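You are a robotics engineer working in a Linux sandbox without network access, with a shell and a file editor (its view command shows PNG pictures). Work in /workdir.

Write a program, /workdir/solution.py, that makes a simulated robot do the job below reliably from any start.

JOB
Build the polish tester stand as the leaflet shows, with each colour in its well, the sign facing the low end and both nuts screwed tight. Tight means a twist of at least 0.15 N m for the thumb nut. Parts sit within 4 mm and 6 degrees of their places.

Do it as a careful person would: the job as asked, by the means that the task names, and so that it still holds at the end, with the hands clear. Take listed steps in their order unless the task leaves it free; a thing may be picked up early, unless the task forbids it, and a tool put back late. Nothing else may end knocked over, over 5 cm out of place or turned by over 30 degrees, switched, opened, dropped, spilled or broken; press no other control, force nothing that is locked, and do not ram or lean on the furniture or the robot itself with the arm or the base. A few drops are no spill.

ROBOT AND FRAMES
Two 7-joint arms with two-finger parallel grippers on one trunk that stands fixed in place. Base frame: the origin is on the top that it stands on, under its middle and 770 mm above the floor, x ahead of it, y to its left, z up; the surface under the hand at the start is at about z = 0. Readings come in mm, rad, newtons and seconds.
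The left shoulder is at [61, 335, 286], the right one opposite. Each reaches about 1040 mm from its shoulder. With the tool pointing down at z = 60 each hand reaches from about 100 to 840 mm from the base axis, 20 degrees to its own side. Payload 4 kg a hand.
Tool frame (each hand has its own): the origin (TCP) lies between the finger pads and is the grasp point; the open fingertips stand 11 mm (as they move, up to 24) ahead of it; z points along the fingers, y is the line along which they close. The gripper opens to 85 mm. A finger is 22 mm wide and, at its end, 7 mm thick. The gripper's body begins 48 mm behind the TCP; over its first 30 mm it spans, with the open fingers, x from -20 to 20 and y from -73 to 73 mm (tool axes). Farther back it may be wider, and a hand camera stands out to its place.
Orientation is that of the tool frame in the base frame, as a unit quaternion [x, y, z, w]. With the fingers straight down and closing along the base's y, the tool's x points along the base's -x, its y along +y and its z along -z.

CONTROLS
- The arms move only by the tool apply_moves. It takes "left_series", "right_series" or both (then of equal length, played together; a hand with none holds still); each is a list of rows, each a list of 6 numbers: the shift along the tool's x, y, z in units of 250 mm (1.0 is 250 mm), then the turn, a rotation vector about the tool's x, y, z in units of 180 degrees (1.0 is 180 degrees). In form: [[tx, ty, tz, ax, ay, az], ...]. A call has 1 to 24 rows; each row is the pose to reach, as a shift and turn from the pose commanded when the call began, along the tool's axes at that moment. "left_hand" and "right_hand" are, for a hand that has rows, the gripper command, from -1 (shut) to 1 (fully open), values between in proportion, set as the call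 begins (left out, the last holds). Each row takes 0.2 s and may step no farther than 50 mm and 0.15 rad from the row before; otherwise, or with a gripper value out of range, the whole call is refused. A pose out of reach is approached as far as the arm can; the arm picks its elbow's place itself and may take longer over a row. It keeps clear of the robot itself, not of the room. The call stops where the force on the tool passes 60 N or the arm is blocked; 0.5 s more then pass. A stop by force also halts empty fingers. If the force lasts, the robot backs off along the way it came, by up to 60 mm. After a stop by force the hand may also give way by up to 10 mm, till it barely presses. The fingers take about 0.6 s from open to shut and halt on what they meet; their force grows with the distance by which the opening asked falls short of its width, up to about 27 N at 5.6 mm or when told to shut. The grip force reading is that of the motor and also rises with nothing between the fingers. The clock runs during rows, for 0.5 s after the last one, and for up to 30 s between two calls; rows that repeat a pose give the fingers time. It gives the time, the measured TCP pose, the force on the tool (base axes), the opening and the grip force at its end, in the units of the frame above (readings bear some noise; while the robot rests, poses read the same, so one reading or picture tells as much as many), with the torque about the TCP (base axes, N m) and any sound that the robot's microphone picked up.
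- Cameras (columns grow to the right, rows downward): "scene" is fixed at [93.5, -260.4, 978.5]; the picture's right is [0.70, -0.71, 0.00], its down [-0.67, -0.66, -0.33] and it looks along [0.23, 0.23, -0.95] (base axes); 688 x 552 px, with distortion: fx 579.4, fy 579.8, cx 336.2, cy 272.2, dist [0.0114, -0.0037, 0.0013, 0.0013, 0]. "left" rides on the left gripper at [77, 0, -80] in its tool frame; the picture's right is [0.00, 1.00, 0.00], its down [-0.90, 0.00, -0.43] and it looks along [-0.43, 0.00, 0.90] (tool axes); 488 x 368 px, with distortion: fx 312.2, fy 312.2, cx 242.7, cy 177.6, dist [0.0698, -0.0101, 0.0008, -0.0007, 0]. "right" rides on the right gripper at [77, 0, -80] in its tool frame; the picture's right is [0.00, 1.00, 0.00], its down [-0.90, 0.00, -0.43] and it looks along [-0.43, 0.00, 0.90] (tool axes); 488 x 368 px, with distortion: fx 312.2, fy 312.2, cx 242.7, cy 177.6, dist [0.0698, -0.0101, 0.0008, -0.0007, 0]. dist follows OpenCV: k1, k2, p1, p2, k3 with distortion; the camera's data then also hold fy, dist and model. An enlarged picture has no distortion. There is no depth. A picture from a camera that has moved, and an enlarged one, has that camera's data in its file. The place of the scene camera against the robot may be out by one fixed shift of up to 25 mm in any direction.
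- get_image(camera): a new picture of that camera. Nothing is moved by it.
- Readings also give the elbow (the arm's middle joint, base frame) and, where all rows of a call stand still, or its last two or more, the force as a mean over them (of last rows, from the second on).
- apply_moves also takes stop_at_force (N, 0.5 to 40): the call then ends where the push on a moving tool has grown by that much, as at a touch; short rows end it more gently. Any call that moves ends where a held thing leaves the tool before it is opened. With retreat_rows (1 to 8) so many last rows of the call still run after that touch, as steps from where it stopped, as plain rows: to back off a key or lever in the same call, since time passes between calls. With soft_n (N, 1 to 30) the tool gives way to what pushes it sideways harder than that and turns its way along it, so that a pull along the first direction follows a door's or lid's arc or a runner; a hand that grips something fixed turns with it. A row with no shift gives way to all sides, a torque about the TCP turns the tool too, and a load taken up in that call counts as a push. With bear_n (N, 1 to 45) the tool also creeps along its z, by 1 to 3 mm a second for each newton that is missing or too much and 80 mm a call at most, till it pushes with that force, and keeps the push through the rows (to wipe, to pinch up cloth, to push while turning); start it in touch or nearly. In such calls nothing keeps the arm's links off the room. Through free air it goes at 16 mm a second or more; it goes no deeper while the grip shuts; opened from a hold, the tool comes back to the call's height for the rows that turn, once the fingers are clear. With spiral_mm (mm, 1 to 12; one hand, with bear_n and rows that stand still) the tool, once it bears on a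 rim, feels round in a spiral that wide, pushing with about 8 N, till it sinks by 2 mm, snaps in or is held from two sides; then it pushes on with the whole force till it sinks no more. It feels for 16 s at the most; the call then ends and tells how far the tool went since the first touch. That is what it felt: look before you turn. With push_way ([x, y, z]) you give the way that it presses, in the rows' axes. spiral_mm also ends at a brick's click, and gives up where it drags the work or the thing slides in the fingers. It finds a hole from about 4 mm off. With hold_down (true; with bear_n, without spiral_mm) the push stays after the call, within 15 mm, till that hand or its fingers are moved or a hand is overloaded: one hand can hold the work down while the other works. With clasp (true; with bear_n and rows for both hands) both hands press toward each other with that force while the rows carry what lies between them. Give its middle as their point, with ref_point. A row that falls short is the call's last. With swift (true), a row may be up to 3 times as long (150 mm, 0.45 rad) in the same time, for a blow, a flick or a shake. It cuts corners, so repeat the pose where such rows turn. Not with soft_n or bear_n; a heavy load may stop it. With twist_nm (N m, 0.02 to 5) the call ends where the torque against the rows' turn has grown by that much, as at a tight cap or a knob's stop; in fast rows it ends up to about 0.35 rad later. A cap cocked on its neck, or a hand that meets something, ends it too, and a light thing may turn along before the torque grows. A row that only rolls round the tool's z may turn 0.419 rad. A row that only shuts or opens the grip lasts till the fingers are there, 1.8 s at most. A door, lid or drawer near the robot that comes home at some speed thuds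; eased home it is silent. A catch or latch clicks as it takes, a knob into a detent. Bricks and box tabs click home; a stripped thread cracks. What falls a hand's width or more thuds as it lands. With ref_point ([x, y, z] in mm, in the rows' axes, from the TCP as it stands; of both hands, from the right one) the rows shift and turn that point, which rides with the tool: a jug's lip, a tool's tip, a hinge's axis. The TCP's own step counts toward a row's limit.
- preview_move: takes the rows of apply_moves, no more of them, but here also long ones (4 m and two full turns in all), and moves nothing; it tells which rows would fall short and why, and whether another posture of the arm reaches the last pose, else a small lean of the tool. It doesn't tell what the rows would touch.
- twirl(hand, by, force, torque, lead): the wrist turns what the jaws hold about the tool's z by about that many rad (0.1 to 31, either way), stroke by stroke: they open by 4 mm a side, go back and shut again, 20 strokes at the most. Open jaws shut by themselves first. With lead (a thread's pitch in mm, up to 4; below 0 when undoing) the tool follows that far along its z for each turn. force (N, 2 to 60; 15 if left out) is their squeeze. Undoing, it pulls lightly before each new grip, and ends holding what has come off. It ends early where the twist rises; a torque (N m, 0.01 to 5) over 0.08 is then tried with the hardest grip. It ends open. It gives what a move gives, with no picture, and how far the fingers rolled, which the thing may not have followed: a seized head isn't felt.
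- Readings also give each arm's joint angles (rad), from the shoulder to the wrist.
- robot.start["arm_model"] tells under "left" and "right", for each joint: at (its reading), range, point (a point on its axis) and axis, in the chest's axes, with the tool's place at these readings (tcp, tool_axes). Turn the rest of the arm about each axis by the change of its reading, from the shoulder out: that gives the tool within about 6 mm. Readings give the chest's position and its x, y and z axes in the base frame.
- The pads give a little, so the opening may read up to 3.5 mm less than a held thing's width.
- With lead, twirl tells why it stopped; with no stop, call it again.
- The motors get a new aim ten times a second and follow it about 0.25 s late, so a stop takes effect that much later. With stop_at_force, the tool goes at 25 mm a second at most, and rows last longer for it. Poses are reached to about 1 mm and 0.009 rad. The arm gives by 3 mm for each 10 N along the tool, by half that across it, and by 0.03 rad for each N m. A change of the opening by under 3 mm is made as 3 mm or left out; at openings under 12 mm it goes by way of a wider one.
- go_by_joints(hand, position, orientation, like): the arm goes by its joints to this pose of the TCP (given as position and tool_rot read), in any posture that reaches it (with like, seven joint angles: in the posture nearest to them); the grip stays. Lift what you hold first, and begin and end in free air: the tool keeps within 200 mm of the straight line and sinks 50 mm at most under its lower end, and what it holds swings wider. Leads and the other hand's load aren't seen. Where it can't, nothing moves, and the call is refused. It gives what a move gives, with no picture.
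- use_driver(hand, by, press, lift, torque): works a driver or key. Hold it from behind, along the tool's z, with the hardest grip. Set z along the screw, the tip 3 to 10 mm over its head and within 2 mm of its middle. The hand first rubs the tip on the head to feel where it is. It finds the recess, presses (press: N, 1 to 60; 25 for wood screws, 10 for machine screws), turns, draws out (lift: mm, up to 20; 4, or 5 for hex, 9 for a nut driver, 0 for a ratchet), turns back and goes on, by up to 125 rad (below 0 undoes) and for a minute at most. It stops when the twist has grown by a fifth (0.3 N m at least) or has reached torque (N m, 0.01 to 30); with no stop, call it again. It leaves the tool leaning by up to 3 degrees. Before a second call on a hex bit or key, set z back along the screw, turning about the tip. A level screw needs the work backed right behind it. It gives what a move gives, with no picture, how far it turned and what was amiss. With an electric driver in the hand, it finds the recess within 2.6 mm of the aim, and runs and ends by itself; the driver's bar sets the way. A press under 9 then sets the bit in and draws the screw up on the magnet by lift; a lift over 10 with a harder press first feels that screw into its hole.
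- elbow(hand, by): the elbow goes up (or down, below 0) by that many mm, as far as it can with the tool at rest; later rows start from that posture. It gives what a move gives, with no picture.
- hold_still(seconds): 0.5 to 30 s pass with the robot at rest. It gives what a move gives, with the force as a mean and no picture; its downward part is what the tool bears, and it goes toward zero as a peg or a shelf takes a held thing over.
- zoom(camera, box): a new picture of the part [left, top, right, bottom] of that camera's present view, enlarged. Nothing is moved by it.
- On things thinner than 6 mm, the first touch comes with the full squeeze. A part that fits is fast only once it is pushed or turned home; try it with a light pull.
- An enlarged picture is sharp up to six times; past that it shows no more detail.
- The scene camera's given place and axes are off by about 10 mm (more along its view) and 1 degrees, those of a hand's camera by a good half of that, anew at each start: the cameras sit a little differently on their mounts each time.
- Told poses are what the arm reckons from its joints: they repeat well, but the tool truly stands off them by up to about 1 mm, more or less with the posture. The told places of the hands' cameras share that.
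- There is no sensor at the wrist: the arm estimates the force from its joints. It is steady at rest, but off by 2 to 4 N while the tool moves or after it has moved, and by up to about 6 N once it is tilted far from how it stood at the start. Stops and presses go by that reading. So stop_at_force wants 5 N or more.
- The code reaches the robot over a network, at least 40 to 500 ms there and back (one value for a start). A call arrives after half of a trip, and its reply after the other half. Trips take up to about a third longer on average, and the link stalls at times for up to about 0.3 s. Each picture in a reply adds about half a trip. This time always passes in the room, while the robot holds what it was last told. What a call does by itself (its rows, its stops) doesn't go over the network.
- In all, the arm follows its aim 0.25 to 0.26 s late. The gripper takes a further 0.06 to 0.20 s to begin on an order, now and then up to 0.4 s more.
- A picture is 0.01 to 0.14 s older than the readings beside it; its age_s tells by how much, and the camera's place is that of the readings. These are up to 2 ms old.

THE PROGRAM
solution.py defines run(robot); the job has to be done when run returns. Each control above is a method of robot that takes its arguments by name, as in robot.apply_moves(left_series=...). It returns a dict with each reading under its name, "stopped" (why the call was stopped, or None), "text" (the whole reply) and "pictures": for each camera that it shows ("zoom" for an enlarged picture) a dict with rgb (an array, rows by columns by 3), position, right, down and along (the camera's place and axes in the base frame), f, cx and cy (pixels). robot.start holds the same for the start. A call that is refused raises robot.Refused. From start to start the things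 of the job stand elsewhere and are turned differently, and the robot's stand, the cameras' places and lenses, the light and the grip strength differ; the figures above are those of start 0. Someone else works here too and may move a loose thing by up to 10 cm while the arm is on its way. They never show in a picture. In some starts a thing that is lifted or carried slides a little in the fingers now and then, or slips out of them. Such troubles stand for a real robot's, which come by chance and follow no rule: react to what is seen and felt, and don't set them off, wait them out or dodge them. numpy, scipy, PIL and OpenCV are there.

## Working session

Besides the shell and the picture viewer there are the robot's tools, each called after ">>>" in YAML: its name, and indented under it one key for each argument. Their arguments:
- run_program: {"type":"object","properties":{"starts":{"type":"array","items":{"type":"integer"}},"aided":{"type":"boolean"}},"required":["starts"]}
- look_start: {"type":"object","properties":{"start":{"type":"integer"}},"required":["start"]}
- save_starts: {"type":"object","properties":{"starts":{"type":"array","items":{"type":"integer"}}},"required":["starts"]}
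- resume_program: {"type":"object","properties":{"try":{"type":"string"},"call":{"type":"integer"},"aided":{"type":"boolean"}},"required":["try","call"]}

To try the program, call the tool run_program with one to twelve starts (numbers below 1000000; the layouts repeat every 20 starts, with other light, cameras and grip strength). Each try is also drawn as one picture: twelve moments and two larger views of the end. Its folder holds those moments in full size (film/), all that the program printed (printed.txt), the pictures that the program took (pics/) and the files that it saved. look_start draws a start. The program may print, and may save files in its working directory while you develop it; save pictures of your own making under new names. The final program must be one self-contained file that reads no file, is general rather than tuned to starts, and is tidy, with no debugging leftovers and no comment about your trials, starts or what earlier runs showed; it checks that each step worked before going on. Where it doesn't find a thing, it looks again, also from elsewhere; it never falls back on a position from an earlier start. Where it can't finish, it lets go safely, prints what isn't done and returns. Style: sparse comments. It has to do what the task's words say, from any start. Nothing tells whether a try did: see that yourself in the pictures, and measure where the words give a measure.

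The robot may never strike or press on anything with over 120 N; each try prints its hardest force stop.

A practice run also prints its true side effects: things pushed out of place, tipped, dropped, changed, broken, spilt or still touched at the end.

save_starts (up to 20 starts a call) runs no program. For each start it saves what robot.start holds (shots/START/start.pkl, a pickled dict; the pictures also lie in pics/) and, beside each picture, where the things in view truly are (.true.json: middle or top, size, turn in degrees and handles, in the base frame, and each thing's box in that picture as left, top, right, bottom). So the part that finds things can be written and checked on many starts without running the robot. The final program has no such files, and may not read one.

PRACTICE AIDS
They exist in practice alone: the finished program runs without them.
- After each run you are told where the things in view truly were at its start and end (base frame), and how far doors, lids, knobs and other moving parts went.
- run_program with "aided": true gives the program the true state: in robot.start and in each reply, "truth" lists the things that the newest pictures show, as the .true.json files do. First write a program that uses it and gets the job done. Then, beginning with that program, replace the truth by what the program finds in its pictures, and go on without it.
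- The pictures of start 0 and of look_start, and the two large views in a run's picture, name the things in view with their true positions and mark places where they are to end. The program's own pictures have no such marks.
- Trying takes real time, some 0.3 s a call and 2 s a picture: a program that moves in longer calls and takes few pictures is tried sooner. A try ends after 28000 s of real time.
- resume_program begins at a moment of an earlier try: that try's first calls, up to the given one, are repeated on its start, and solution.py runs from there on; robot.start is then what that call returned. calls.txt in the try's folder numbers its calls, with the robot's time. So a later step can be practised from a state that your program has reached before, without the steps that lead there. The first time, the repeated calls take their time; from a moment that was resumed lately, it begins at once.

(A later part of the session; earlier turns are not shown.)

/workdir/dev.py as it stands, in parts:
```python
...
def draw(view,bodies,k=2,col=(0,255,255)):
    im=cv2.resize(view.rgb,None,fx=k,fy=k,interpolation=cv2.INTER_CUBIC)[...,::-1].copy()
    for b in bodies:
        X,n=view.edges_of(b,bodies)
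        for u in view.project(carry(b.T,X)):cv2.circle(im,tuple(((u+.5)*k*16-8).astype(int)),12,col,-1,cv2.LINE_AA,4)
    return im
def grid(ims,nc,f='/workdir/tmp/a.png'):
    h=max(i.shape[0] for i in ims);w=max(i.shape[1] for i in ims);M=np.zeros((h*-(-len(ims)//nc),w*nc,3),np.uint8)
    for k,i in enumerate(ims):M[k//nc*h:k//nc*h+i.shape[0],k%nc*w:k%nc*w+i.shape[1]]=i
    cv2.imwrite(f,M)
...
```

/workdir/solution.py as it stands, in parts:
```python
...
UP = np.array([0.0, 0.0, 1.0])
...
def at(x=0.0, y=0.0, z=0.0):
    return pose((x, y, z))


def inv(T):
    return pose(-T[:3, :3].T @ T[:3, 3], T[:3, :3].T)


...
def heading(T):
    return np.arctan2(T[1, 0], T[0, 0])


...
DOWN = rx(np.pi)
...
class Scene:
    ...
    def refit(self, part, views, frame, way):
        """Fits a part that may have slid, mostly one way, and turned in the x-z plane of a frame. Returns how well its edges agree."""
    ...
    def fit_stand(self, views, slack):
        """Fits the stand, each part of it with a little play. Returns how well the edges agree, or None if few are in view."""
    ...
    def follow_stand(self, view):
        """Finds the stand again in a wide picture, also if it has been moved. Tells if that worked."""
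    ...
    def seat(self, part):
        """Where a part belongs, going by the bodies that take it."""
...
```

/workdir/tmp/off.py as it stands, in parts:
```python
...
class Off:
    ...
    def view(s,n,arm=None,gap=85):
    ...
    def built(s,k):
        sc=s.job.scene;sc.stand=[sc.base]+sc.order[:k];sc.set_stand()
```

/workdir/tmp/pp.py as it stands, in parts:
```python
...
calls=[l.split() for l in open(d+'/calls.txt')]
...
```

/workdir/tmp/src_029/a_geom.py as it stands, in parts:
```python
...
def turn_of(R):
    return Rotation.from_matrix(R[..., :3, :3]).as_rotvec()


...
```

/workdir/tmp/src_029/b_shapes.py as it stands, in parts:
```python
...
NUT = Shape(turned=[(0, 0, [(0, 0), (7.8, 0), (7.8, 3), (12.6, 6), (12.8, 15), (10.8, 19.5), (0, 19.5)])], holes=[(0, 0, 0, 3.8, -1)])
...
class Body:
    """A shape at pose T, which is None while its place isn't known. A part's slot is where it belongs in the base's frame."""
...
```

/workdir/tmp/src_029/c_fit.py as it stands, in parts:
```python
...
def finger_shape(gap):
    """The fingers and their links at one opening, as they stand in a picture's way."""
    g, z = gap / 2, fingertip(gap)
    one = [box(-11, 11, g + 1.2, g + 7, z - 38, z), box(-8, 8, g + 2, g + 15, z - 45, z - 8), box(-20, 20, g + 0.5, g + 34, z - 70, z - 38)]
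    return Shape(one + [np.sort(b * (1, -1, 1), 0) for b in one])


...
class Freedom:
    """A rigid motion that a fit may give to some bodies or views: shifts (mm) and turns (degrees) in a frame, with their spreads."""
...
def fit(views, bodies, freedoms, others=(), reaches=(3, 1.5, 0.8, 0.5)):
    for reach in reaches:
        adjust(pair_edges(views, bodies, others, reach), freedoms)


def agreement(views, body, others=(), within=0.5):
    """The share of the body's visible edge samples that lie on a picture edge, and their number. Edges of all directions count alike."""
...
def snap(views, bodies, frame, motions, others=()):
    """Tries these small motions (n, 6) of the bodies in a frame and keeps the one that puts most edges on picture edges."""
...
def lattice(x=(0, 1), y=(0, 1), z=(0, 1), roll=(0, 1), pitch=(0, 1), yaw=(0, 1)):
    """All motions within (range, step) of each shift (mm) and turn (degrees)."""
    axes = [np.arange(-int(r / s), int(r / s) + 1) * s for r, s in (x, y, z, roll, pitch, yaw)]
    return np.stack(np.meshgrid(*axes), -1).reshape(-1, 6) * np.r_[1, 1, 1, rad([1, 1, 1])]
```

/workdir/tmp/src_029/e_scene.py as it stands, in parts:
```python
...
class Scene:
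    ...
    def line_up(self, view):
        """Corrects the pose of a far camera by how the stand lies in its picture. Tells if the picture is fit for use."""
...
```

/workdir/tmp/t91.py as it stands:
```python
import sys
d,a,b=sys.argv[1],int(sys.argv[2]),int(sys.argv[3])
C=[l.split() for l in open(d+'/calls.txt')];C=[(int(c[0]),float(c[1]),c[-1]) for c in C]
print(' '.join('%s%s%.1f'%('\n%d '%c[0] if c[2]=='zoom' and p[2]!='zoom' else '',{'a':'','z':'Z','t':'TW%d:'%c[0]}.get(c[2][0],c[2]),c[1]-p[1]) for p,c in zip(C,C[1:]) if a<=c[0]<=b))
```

```bash
cd /workdir; cat > tmp/t95.py <<'E'
import glob,re
for d in sorted(glob.glob('runs/033*')):
    C=[l.split() for l in open(d+'/calls.txt') if l.split()[0].isdigit()]
    s=''.join({'apply_moves':'a','zoom':'z','twirl':'t'}.get(c[-1],'x') for c in C)
    out=[]
    for m in re.finditer(r'((?:zzaa(?:aa(?:at)?a){7}a)*)zzaa((?:aa(?:at)?a)*aaat)az',s):
        strokes=[]
        for b in (m[1]+'zzaa'+m[2]+'aa').split('zz')[1:]:
            strokes+=['t' in x for x in re.findall(r'aa(?:at)?a',b[2:-1])]
        out.append('strokes %d, halts after 24: %d'%(len(strokes),sum(strokes[24:])))
    print(d[5:],out)
E
python3 tmp/t95.py; python3 tmp/t91.py runs/033_start231 505 625; cat tmp/pp.py
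```

```text
033_start220 ['strokes 21, halts after 24: 0', 'strokes 20, halts after 24: 0']
033_start221 ['strokes 20, halts after 24: 0', 'strokes 22, halts after 24: 0']
033_start222 ['strokes 21, halts after 24: 0', 'strokes 23, halts after 24: 0']
033_start227 ['strokes 21, halts after 24: 0', 'strokes 20, halts after 24: 0']
033_start230 ['strokes 21, halts after 24: 0', 'strokes 14, halts after 24: 0']
033_start231 ['strokes 21, halts after 24: 0', 'strokes 22, halts after 24: 0']
033_start232 ['strokes 21, halts after 24: 0', 'strokes 21, halts after 24: 0']
033_start233 ['strokes 25, halts after 24: 1', 'strokes 26, halts after 24: 1']
033_start234 ['strokes 21, halts after 24: 0', 'strokes 20, halts after 24: 0']
033_start235 ['strokes 20, halts after 24: 0', 'strokes 21, halts after 24: 0']
033_start237 ['strokes 20, halts after 24: 0', 'strokes 21, halts after 24: 0']
033_start238 ['strokes 14, halts after 24: 0', 'strokes 1, halts after 24: 0']
1.5 2.1 TW507:12.3 1.4 
509 Z0.2 Z0.8 6.5 
512 Z0.2 3.9 
514 Z0.3 4.5 2.2 1.4 1.3 5.7 
520 Z0.3 2.7 
522 Z0.2 2.7 3.6 1.1 1.4 
527 Z0.2 5.1 
529 Z0.3 3.3 
531 Z0.2 4.7 2.0 1.2 1.3 3.6 
537 Z0.2 2.4 
539 Z0.3 Z0.6 3.2 
542 Z0.2 Z0.7 2.4 2.6 
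546 Z0.2 Z0.6 2.8 1.3 3.4 
551 Z0.2 Z0.8 2.6 2.3 
555 Z0.3 3.0 
557 Z0.2 9.3 2.7 
560 Z0.3 3.5 
562 Z0.3 8.5 2.2 1.3 1.4 5.9 5.5 1.6 5.4 
571 Z0.2 5.8 go_by_joints3.2 5.5 4.2 go_by_joints2.8 5.6 1.4 
579 Z0.2 2.7 3.3 1.1 1.4 
584 Z0.2 2.4 5.6 0.9 
588 Z0.3 elbow3.3 5.2 go_by_joints2.6 5.6 0.9 6.4 3.3 
596 Z0.3 4.8 2.0 1.3 1.4 3.7 
602 Z0.3 go_by_joints4.6 1.8 
605 Z0.2 Z0.7 3.1 
608 Z0.3 Z0.6 1.6 2.5 
612 Z0.3 Z0.6 1.9 1.4 3.6 
617 Z0.2 Z0.7 1.7 1.7 1.1 2.2 3.2 1.3 2.3
# pp.py DIR first_call last_call [ncols] : montage of the pictures of a run without hooks
import sys,glob,os,json
from PIL import Image,ImageDraw
d=sys.argv[1];a,b=int(sys.argv[2]),int(sys.argv[3]);nc=int(sys.argv[4]) if len(sys.argv)>4 else 4
calls=[l.split() for l in open(d+'/calls.txt')]
z=[(int(c[0]),c[1]) for c in calls if c[-1] in('zoom','get_image')]
fs=sorted(glob.glob(d+'/pics/*_zoom.png'),key=lambda f:int(os.path.basename(f).split('_')[0]))
print(len(z),len(fs))
sel=[(n,t,f) for (n,t),f in zip(z,fs) if a<=n<=b]
M=Image.new('RGB',(488*nc,372*((len(sel)+nc-1)//nc)))
for k,(n,t,f) in enumerate(sel):
    M.paste(Image.open(f),((k%nc)*488,(k//nc)*372));ImageDraw.Draw(M).text(((k%nc)*488+3,(k//nc)*372+3),f'{n} {t}s {os.path.basename(f)}',fill=(0,255,255))
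    print(n,os.path.basename(f),json.load(open(f[:-3]+'json'))['position'])
M.save('tmp/a.png')
```

```bash
cd /workdir; python3 tmp/t91.py runs/033_start238 385 640; echo; python3 tmp/t91.py runs/033_start230 500 584; python3 tmp/pp.py runs/033_start231 537 596 4 | head -3
```

```text
2.3 
386 Z0.2 Z0.8 1.3 2.6 
390 Z0.2 Z0.7 1.6 1.3 3.5 
395 Z0.3 Z0.6 1.6 1.5 1.1 2.5 2.2 TW402:6.0 2.3 1.2 2.1 3.1 1.3 2.1 3.2 1.3 2.1 3.2 1.1 1.4 2.0 TW416:6.2 2.4 1.1 2.8 3.3 1.1 1.4 1.9 TW424:6.2 2.4 1.5 elbow2.7 1.7 
429 Z0.3 Z0.7 1.5 1.7 1.4 2.6 3.6 1.1 2.1 3.1 1.2 2.1 3.3 1.3 2.3 3.1 1.1 2.1 3.2 1.5 2.7 3.1 1.3 1.4 2.0 TW454:5.9 2.6 2.1 
457 Z0.2 Z0.7 1.5 1.5 1.1 2.2 3.1 1.1 2.1 3.2 1.3 2.7 3.1 1.2 2.1 3.2 1.3 2.1 3.1 1.4 1.5 1.9 TW479:6.0 2.3 1.4 2.4 2.9 TW484:12.5 1.3 
486 Z0.2 Z0.7 6.5 
489 Z0.3 3.7 
491 Z0.2 4.5 2.1 1.3 1.4 5.7 
497 Z0.2 2.7 
499 Z0.2 2.3 3.7 1.1 1.6 
504 Z0.2 3.1 
506 Z0.3 4.4 
508 Z0.2 4.8 1.9 1.4 1.3 5.5 1.0 
515 Z0.2 2.3 
517 Z0.3 Z0.6 2.5 
520 Z0.2 Z0.6 1.4 2.5 
524 Z0.2 Z0.7 1.8 1.4 3.5 
529 Z0.3 Z0.5 1.7 1.5 1.3 1.4 2.1 TW536:6.3 2.5 1.2 2.0 3.1 1.6 2.0 3.1 1.4 2.6 3.1 1.2 2.1 3.1 1.3 2.7 3.4 1.2 2.4 2.4 TW556:6.2 2.6 1.5 elbow2.9 1.8 
561 Z0.2 Z0.6 1.5 1.7 1.3 2.7 4.0 1.3 2.1 3.2 1.1 2.1 3.3 1.4 2.1 3.1 1.1 2.1 3.1 1.4 2.1 3.3 1.3 2.7 3.1 2.0 
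587 Z0.2 Z0.6 1.6 1.7 1.1 2.2 2.6 TW594:6.2 2.4 1.3 2.1 3.3 1.3 1.8 2.4 TW602:6.3 2.4 1.3 2.2 3.1 1.3 3.5 2.8 TW610:6.0 2.3 1.3 1.6 2.1 TW615:7.4 2.3 1.4 1.1 1.9 TW620:7.4 2.3 1.6 elbow3.2 1.7 
625 Z0.2 Z0.6 1.6 1.7 1.3 2.8 2.6 TW632:12.3 1.4 
634 Z0.2 Z0.6 3.1 
637 Z0.2 2.5 
639 Z0.2 5.5

Z0.7 2.4 1.4 1.3 2.2 3.6 1.3 2.2 3.2 1.1 1.5 1.8 TW512:6.1 2.4 1.2 3.0 4.2 1.0 2.9 3.3 1.0 2.2 3.2 1.2 2.3 3.1 1.5 go_by_joints3.8 1.6 
529 Z0.1 Z0.7 1.4 1.6 1.2 2.1 3.2 1.2 2.3 3.2 1.0 2.2 3.1 1.2 2.9 3.1 1.2 2.2 3.2 1.0 2.2 3.1 1.7 2.1 3.2 2.0 
555 Z0.1 Z0.7 1.3 1.6 1.3 2.1 3.2 1.0 2.4 3.1 1.2 2.2 3.1 1.2 3.5 3.2 1.2 3.4 3.2 1.0 2.2 3.2 1.2 1.2 2.3 TW580:11.5 1.2 
582 Z0.1 Z0.6 3.0
207 207
537 590_zoom.png [386.7, -85.6, 362.0]
539 593_zoom.png [386.3, -87.5, 329.6]
```

View /workdir/tmp/a.png

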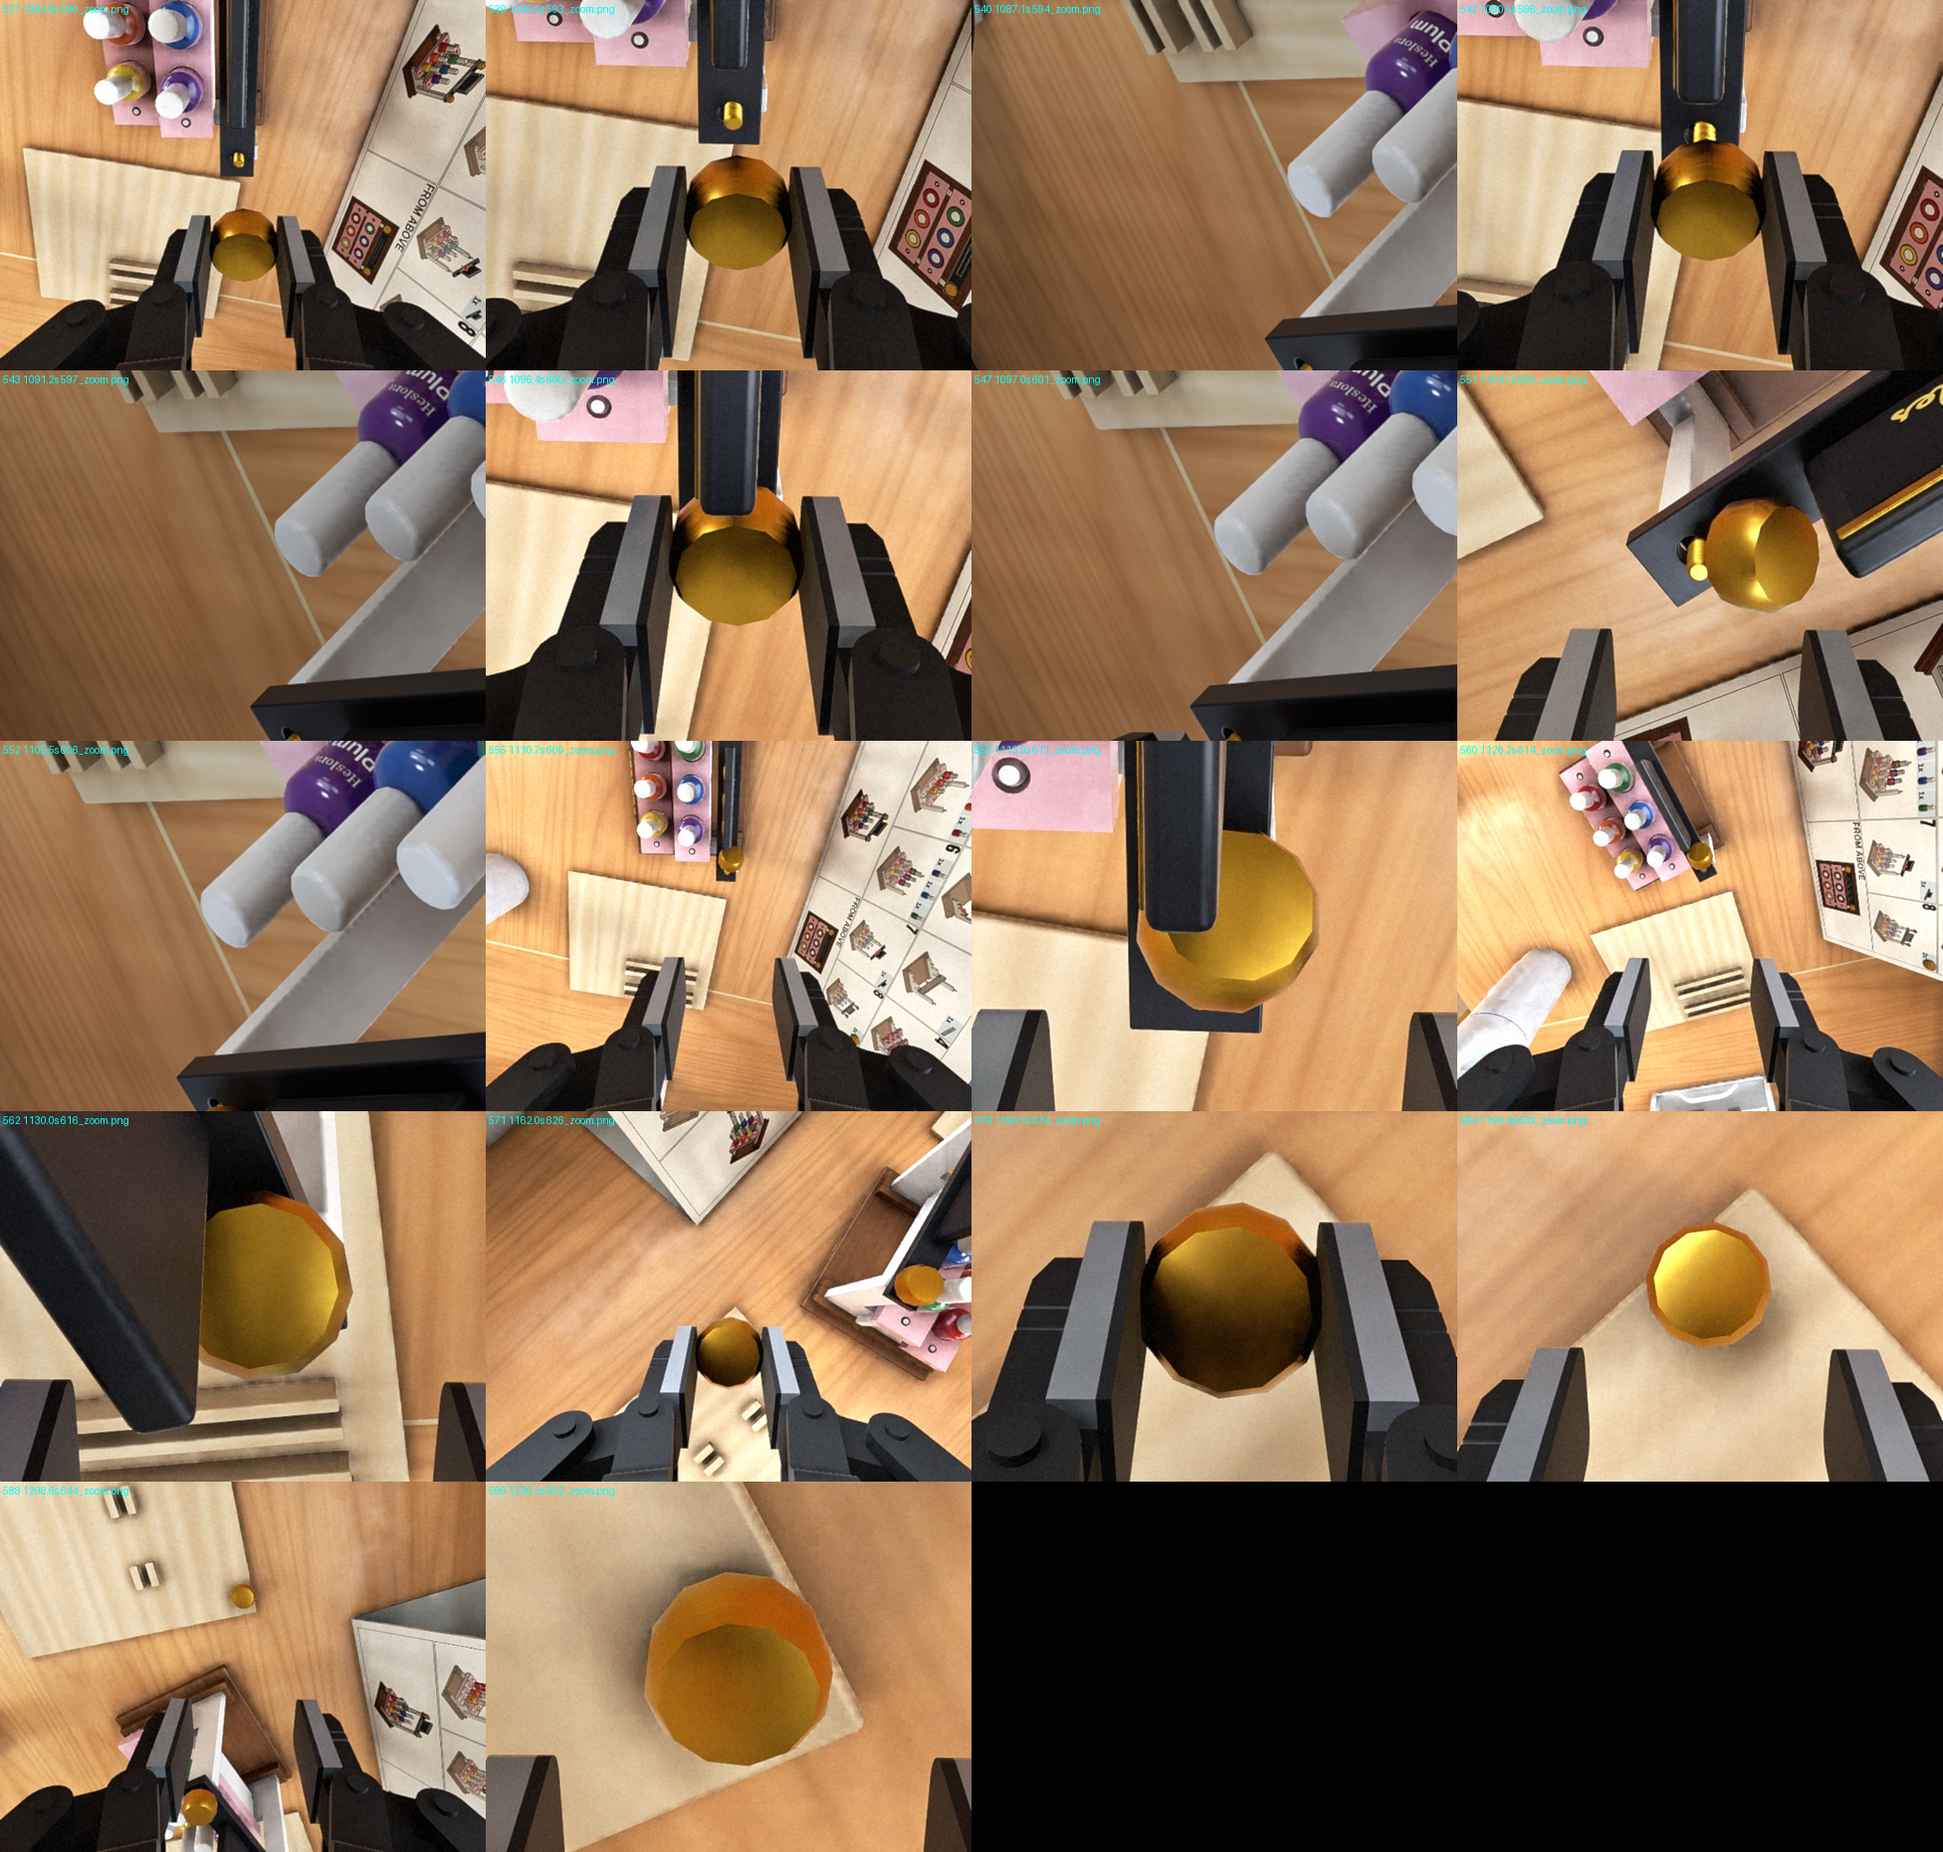

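```bash
cd /workdir; python3 tmp/pp.py runs/033_start231 512 537 4; cat tmp/off.py
```

```text
207 207
512 565_zoom.png [304.1, -487.5, 356.8]
514 567_zoom.png [322.1, -499.9, 133.0]
520 573_zoom.png [525.8, 65.2, 338.9]
522 575_zoom.png [526.8, 65.3, 139.6]
527 580_zoom.png [535.8, 64.1, 134.2]
529 582_zoom.png [453.0, 177.1, 356.3]
531 584_zoom.png [468.7, 159.6, 157.3]
537 590_zoom.png [386.7, -85.6, 362.0]
# offline scene + views for runs without hooks
exec(open('/workdir/dev.py').read())
from PIL import Image
class R0:
    Refused=Exception
    def __init__(s,n):s.start=pickle.load(open(f'/workdir/shots/{n}/start.pkl','rb'))
class Off:
    def __init__(s,d):
        s.d=d;n=int(d.split('start')[1]);s.job=Job(R0(n))
        calls=[l.split() for l in open(d+'/calls.txt')]
        z=[int(c[0]) for c in calls if c[-1]=='zoom']
        s.files=dict(zip(z,sorted(glob.glob(d+'/pics/*_zoom.png'),key=lambda f:int(os.path.basename(f).split('_')[0]))))
        s.z=z;cache=f'/workdir/tmp/off_{n}.pkl';job=s.job
        if not os.path.exists(cache):
            it=iter(z)
            job.behold=lambda arm,*a,**k:s.view(next(it),arm,85)
            job.survey();sc=job.scene
            pickle.dump(([(a.mount,a.wood) for a in job.arms],[b.T for b in [sc.base,sc.leaflet,*sc.boards,*sc.parts]],[(r.shape is RACKS[SIDE],r.T) for r in sc.racks],sc.bare),open(cache,'wb'))
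        A,B,K,bare=pickle.load(open(cache,'rb'));sc=job.scene
        for a,(m,w) in zip(job.arms,A):a.mount,a.wood=m,w
        for b,T in zip([sc.base,sc.leaflet,*sc.boards,*sc.parts],B):b.T=T
        sc.racks=[Body(RACKS[SIDE if k else BRACE],T) for k,T in K];sc.bare=bare
    def pic(s,n):
        f=s.files[n];return dict(json.load(open(f[:-3]+'json')),rgb=np.array(Image.open(f).convert('RGB')))
    def view(s,n,arm=None,gap=85):
        p=s.pic(n)
        if isinstance(arm,str):arm=s.job.arms['lr'.index(arm)]
        if arm is None:
            def miss(a):
                v=View(p,np.eye(4),[]);w=wood_tone(v,a.wood,False)
                return np.linalg.norm((w-a.wood)[1:])+(a.solve(camera_pose(p)@inv(a.camera))[1]<-0.1)
            arm=min(s.job.arms,key=miss)
        T=camera_pose(p)@inv(arm.camera)
        v=View(p,arm.mount,[Body(finger_shape(round(gap)),T)]+arm.links(T)[:2]+arm.other.links(arm.other.T)[:1])
        v.arm,v.tool=arm,T;v.wood=wood_tone(v,tone(WOOD) if arm.wood is None else arm.wood,arm.wood is not None)
        if arm.wood is None:arm.wood=v.wood
        return v
    def built(s,k):
        sc=s.job.scene;sc.stand=[sc.base]+sc.order[:k];sc.set_stand()
```

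View /workdir/tmp/a.png

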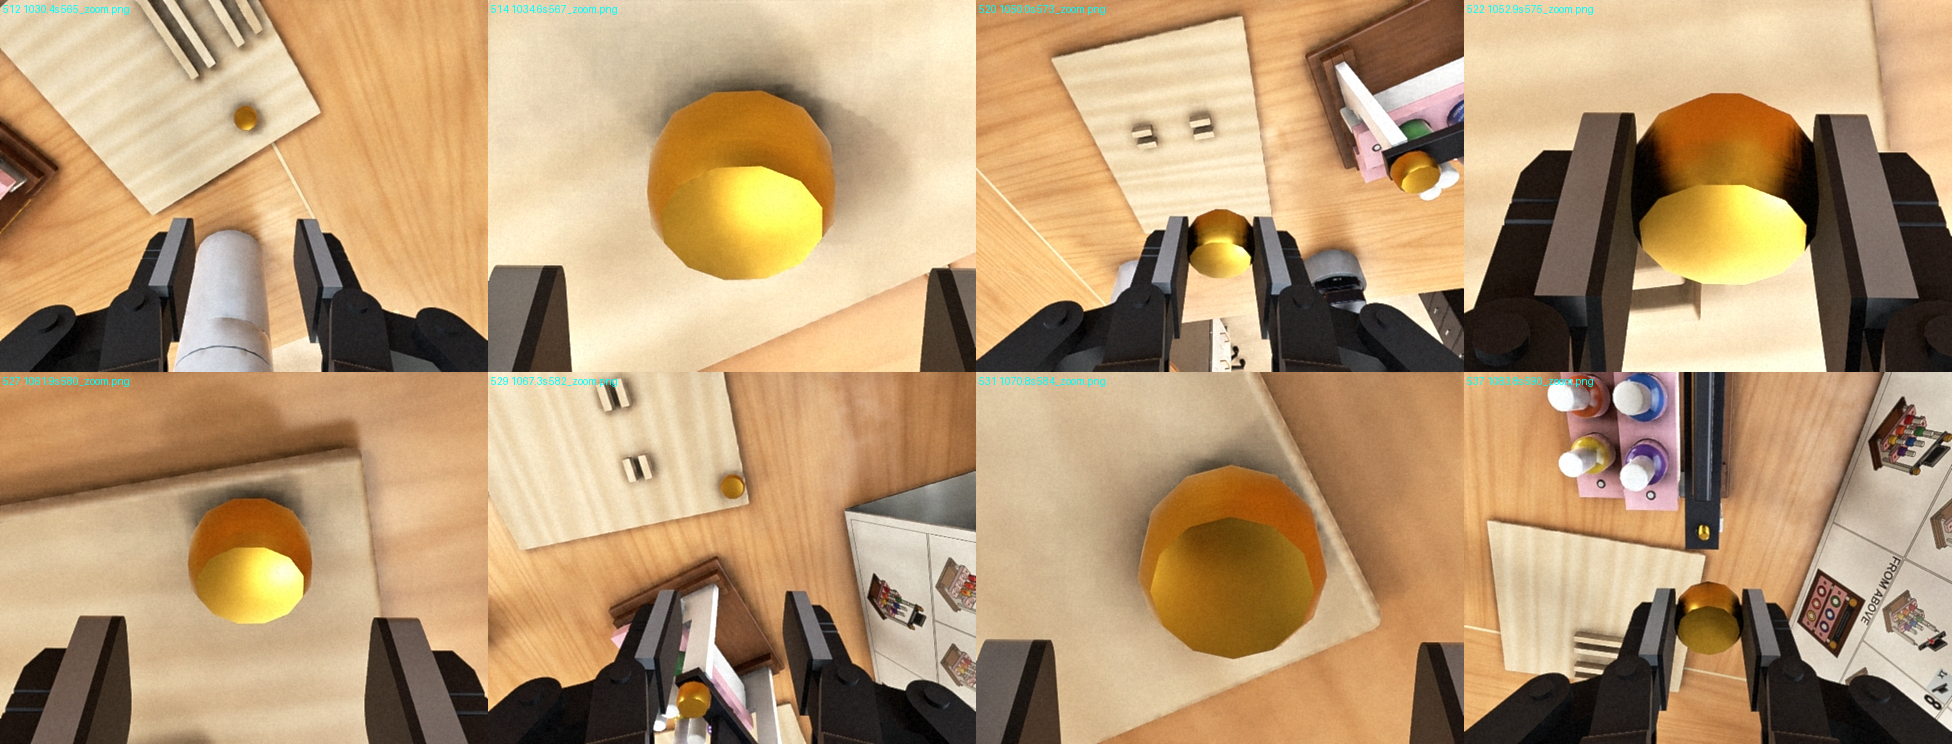

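```bash
cd /workdir; ls shots | head -50 | tr '\n' ' '; grep -l "off.py" tmp/t*.py | tail -5; cat $(grep -l "off.py" tmp/t*.py | xargs grep -l "refit\|fit_load" | tail -1); grep -n "def draw\|def overlay" -A14 dev.py | head -50
```

```text
0 1 10 11 12 13 14 15 16 17 18 182 19 190 193 195 196 198 199 2 200 204 205 206 209 213 217 3 4 5 6 7 8 9 tmp/t87.py
tmp/t88.py
tmp/t89.py
tmp/t93.py
tmp/t94.py
exec(open('/workdir/tmp/off.py').read())
res=[]
for h in (0,1):
    for p,mount,T,name in pickle.load(open(f'/workdir/tmp/held{h}.pkl','rb')):
        ok=has_plain_top(View(p,mount,[]),Body(NUT,T));res.append(bool(ok))
        if not ok:print(name)
print(len(res),sum(res))
for n,own,h,k in [(190,356,'r',12),(190,359,'r',12),(182,407,'r',12),(182,410,'r',12),(196,541,'r',13),(196,544,'r',13),(196,632,'l',13),(196,635,'l',13)]:
    o=Off(f'/workdir/runs/026_start{n}');o.built(k);sc=o.job.scene;nut=sc.order[k]
    own=min(o.z,key=lambda c:abs(c-own))
    V=o.view(own,h,gap=25);nut.T=V.tool@inv(at(z=30)@DOWN)
    s=sc.refit(nut,[V],V.tool@at(z=6),-UP);print(n,own,round(s,2),has_plain_top(V,nut))
28:def draw(view,bodies,k=2,col=(0,255,255)):
29-    im=cv2.resize(view.rgb,None,fx=k,fy=k,interpolation=cv2.INTER_CUBIC)[...,::-1].copy()
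30-    for b in bodies:
31-        X,n=view.edges_of(b,bodies)
32-        for u in view.project(carry(b.T,X)):cv2.circle(im,tuple(((u+.5)*k*16-8).astype(int)),12,col,-1,cv2.LINE_AA,4)
33-    return im
34-def grid(ims,nc,f='/workdir/tmp/a.png'):
35-    h=max(i.shape[0] for i in ims);w=max(i.shape[1] for i in ims);M=np.zeros((h*-(-len(ims)//nc),w*nc,3),np.uint8)
36-    for k,i in enumerate(ims):M[k//nc*h:k//nc*h+i.shape[0],k%nc*w:k%nc*w+i.shape[1]]=i
37-    cv2.imwrite(f,M)
38-def face_residuals(items,sym=(0,),reach=1.2,free=(10,2)):
39-    """items: (views, body). joint LS for face offsets with each body's pose free."""
40-    keys={};rows=[]
41-    for n,(views,body) in enumerate(items):
42-        for view in views:
```

>>> save_starts:
  starts: [231,227,220]

```text
shots/231: start.pkl, pics/000_scene.true.json, pics/000_right.true.json, pics/000_left.true.json
shots/227: start.pkl, pics/000_scene.true.json, pics/000_right.true.json, pics/000_left.true.json
shots/220: start.pkl, pics/000_scene.true.json, pics/000_right.true.json, pics/000_left.true.json
```

```bash
cd /workdir; cmp solution.py tmp/solution_029.py && echo "solution.py = tested build"
cat > tmp/t96.py <<'E'
exec(open('/workdir/tmp/off.py').read())
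o=Off('/workdir/runs/033_start231');o.built(13);sc=o.job.scene;nut=sc.order[13]
np.set_printoptions(precision=1,suppress=True)
print('base',sc.base.middle,np.degrees(heading(sc.base.T)))
V=o.view(537,'l',gap=25);print(sc.follow_stand(V),sc.base.middle,np.degrees(heading(sc.base.T)))
grasp=inv(at(z=30)@DOWN);ims=[]
for n in (539,542,546):
    V=o.view(n,'l',gap=25);nut.T=V.tool@grasp
    sh=sc.fit_stand([V],4.0)
    s=sc.refit(nut,[V],V.tool@at(z=6),-UP);grasp=inv(V.tool)@nut.T
    print(n,'stand',sh,sc.base.middle,'nut',round(s,2),grasp[:3,3],np.degrees(np.arccos(-grasp[2,2])).round(1),'to seat',(inv(sc.seat(nut))@nut.T)[:3,3],'tool',V.tool[:3,3],V.tool[:3,2]*100)
    ims.append(draw(V,[nut,*sc.stand],1))
grid(ims,3)
E
python3 tmp/t96.py
```

```text
solution.py = tested build
base [ 333.3 -105.4   14. ] -76.52948462931464
True [335.3 -98.7  11.5] -77.16982886252896
539 stand 0.5763707482974331 [334.6 -97.9  13.5] nut 0.59 [-0.4 -0.8 38.6] 2.1 to seat [ 4.4 -1.1 39.7] tool [ 404.8 -162.   249.8] [  -0.1    0.2 -100. ]
542 stand 0.5970790104567442 [334.3 -97.6  13.8] nut 0.78 [ 1.6 -1.2 36.5] 1.1 to seat [ 3.1 -2.  13.3] tool [ 404.4 -162.8  221.5] [  -0.1    0.2 -100. ]
546 stand 0.7503910623869748 [334.6 -96.8  14.1] nut 0.78 [ 2.6 -1.3 35.1] 1.9 to seat [-7.6 -2.5  5.4] tool [ 402.3 -154.6  212.5] [ -1.    4.2 -99.9]
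```

View /workdir/tmp/a.png

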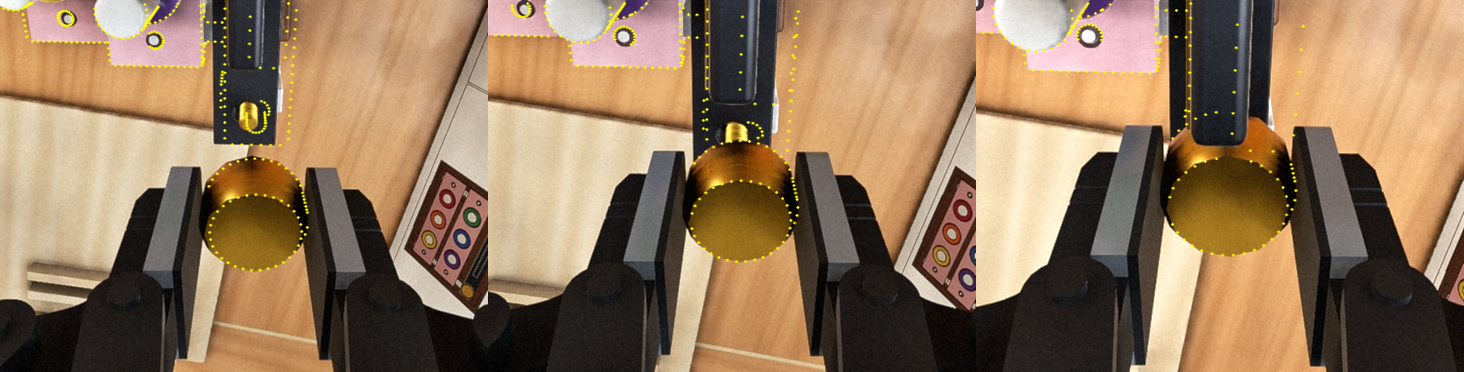

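```bash
cd /workdir; cat > tmp/t96.py <<'E'
exec(open('/workdir/tmp/off.py').read())
np.set_printoptions(precision=1,suppress=True)
ims=[]
for h,g in ('lr','rl'):
    o=Off('/workdir/runs/033_start231');o.built(13);sc=o.job.scene;nut=sc.order[13]
    print(h,'auto',o.view(537).arm.hand,'base',sc.base.middle,np.degrees(heading(sc.base.T)))
    V=o.view(537,h,gap=25);print(sc.follow_stand(V),sc.base.middle,np.degrees(heading(sc.base.T)))
    ims.append(draw(V,sc.stand,1))
    grasp=inv(at(z=30)@DOWN)
    for n in (539,542,546):
        V=o.view(n,h,gap=25);nut.T=V.tool@grasp
        sh=sc.fit_stand([V],4.0)
        F=o.view(n+1,g);ok=sc.line_up(F)
        s=sc.refit(nut,[V,F] if ok else [V],V.tool@at(z=6),-UP);grasp=inv(V.tool)@nut.T
        print(n,'stand',round(sh,2),sc.base.middle,ok,'nut',round(s,2),grasp[:3,3],np.degrees(np.arccos(-grasp[2,2])).round(1),'to seat',(inv(sc.seat(nut))@nut.T)[:3,3],'tool',V.tool[:3,3],V.tool[:3,2]*100)
        ims.append(draw(V,[nut,*sc.stand],1))
grid(ims,4)
E
python3 tmp/t96.py
```

```text
l auto right base [ 333.3 -105.4   14. ] -76.52948462931464
True [335.3 -98.7  11.5] -77.16982886252896
539 stand 0.58 [334.6 -97.9  13.5] True nut 0.59 [-0.4 -0.8 38.6] 2.1 to seat [ 4.4 -1.1 39.7] tool [ 404.8 -162.   249.8] [  -0.1    0.2 -100. ]
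542 stand 0.6 [334.3 -97.6  13.8] True nut 0.78 [ 1.6 -1.2 36.5] 1.1 to seat [ 3.1 -2.  13.3] tool [ 404.4 -162.8  221.5] [  -0.1    0.2 -100. ]
546 stand 0.75 [334.6 -96.8  14.1] True nut 0.57 [ 5.4 -1.7 32.6] 0.3 to seat [-10.2  -2.9   8.1] tool [ 402.3 -154.6  212.5] [ -1.    4.2 -99.9]
r auto right base [ 333.3 -105.4   14. ] -76.52948462931464
True [ 334.6 -103.5   13.9] -76.94405198256632
539 stand 0.85 [ 335.  -103.7   13.8] True nut 0.41 [ 0.5  0.5 29.1] 0.2 to seat [-1.5 -0.2 48.3] tool [ 404.1 -162.5  249.2] [  -0.2    0.1 -100. ]
542 stand 0.73 [ 335.4 -103.5   14.2] True nut 0.51 [-7.2  1.3 37.4] 2.1 to seat [ 6.9 -0.3 11.4] tool [ 403.6 -163.3  220.9] [  -0.2    0.1 -100. ]
546 stand 0.71 [ 335.7 -103.    14.4] True nut 0.53 [-6.3  1.5 36.1] 3.0 to seat [-3.6 -0.7  3.2] tool [ 401.5 -155.1  211.9] [ -1.    4.2 -99.9]
```

View /workdir/tmp/a.png

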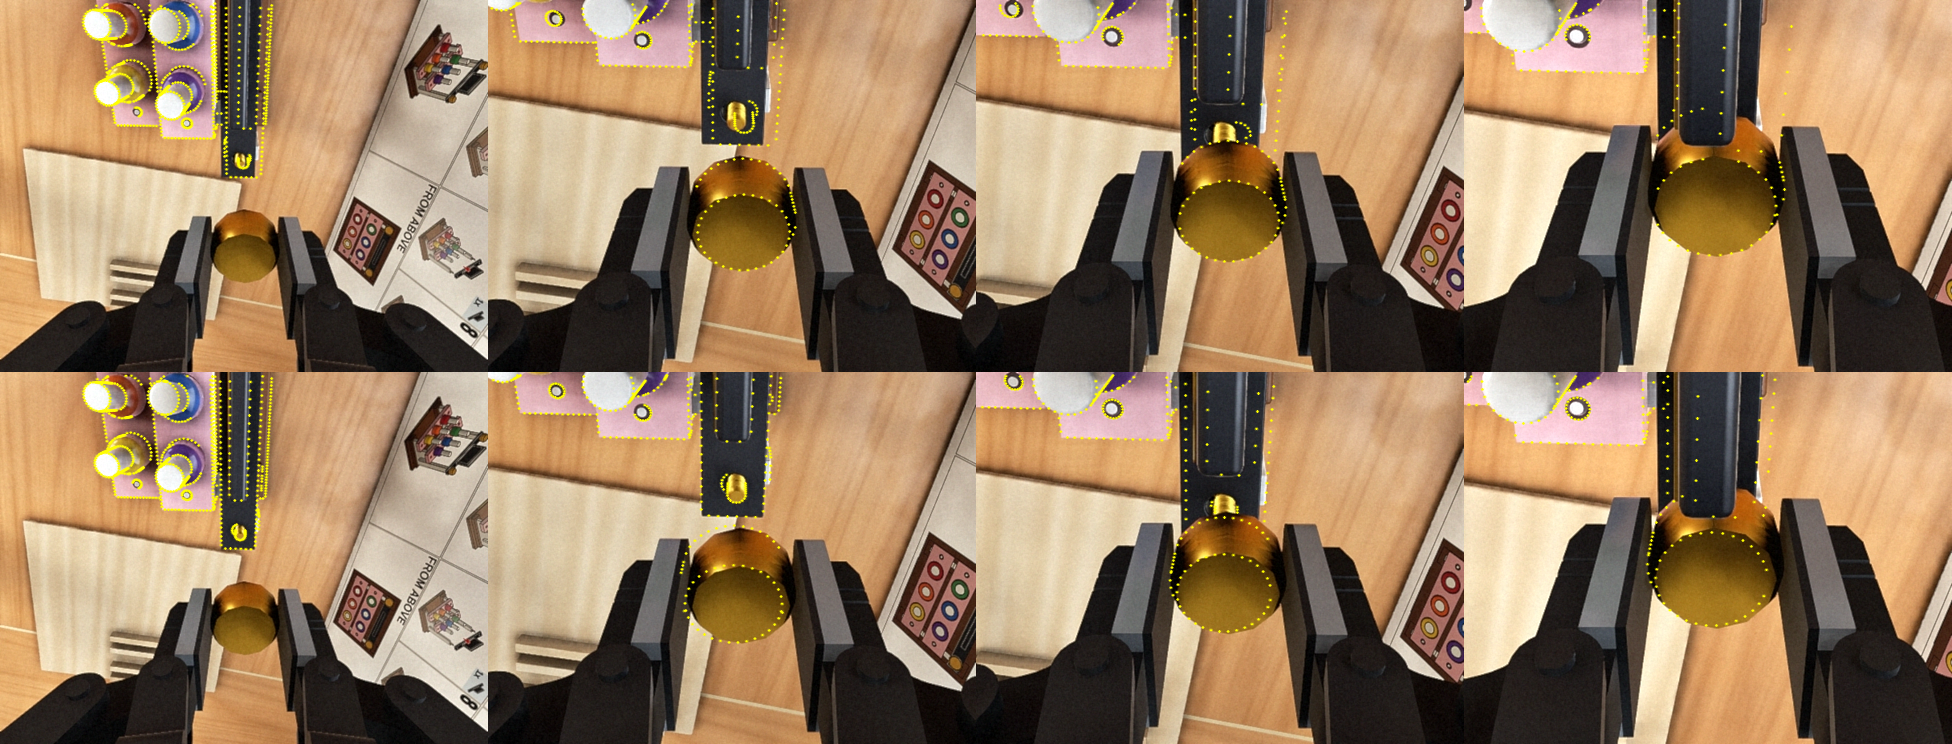

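```bash
cd /workdir; cat > tmp/t97.py <<'E'
exec(open('/workdir/tmp/off.py').read())
np.set_printoptions(precision=1,suppress=True)
o=Off('/workdir/runs/033_start231');o.built(13);sc=o.job.scene;nut=sc.order[13]
for a in o.job.arms:print(a.hand,a.mount[:3,3],np.degrees(turn_of(a.mount)).round(2))
ims=[]
for n in (539,542,546,605,608,612):
    V=o.view(n,gap=25);V.blinds=V.blinds[1:]
    t=Body(NUT,V.tool@inv(at(z=30)@DOWN));fr=V.tool@at(z=6)
    snap([V],[t],fr,lattice(x=(10,1),y=(4,0.5),z=(8,1)));fit([V],[t],[Freedom([t],fr,3,0.5)],reaches=(1.5,1,.6,.5))
    print(n,V.arm.hand,(inv(V.tool)@t.T)[:3,3],round(agreement([V],t)[0],2))
    ims.append(draw(V,[t,Body(finger_shape(25),V.tool)],1))
grid(ims,3)
E
python3 tmp/t97.py
```

```text
left [-3.3 -2.6  3.3] [-0.1  0.6  0.3]
right [0.7 3.3 1.3] [ 0.1 -0.1 -0.4]
539 right [-1.5  2.3 31.1] 0.93
542 right [-1.3  2.3 30.8] 0.91
546 right [-0.8  2.3 30.3] 0.85
605 right [-1.   2.3 31.8] 0.96
608 right [-1.   2.3 31.8] 0.96
612 right [-0.7  2.3 31.3] 0.93
```

View /workdir/tmp/a.png

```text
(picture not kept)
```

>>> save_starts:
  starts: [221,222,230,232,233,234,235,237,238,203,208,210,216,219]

```text
shots/221: start.pkl, pics/000_scene.true.json, pics/000_right.true.json, pics/000_left.true.json
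shots/222: start.pkl, pics/000_scene.true.json, pics/000_right.true.json, pics/000_left.true.json
shots/230: start.pkl, pics/000_scene.true.json, pics/000_right.true.json, pics/000_left.true.json
shots/232: start.pkl, pics/000_scene.true.json, pics/000_right.true.json, pics/000_left.true.json
shots/233: start.pkl, pics/000_scene.true.json, pics/000_right.true.json, pics/000_left.true.json
shots/234: start.pkl, pics/000_scene.true.json, pics/000_right.true.json, pics/000_left.true.json
shots/235: start.pkl, pics/000_scene.true.json, pics/000_right.true.json, pics/000_left.true.json
shots/237: start.pkl, pics/000_scene.true.json, pics/000_right.true.json, pics/000_left.true.json
shots/238: start.pkl, pics/000_scene.true.json, pics/000_right.true.json, pics/000_left.true.json
shots/203: start.pkl, pics/000_scene.true.json, pics/000_right.true.json, pics/000_left.true.json
shots/208: start.pkl, pics/000_scene.true.json, pics/000_right.true.json, pics/000_left.true.json
shots/210: start.pkl, pics/000_scene.true.json, pics/000_right.true.json, pics/000_left.true.json
shots/216: start.pkl, pics/000_scene.true.json, pics/000_right.true.json, pics/000_left.true.json
shots/219: start.pkl, pics/000_scene.true.json, pics/000_right.true.json, pics/000_left.true.json
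```

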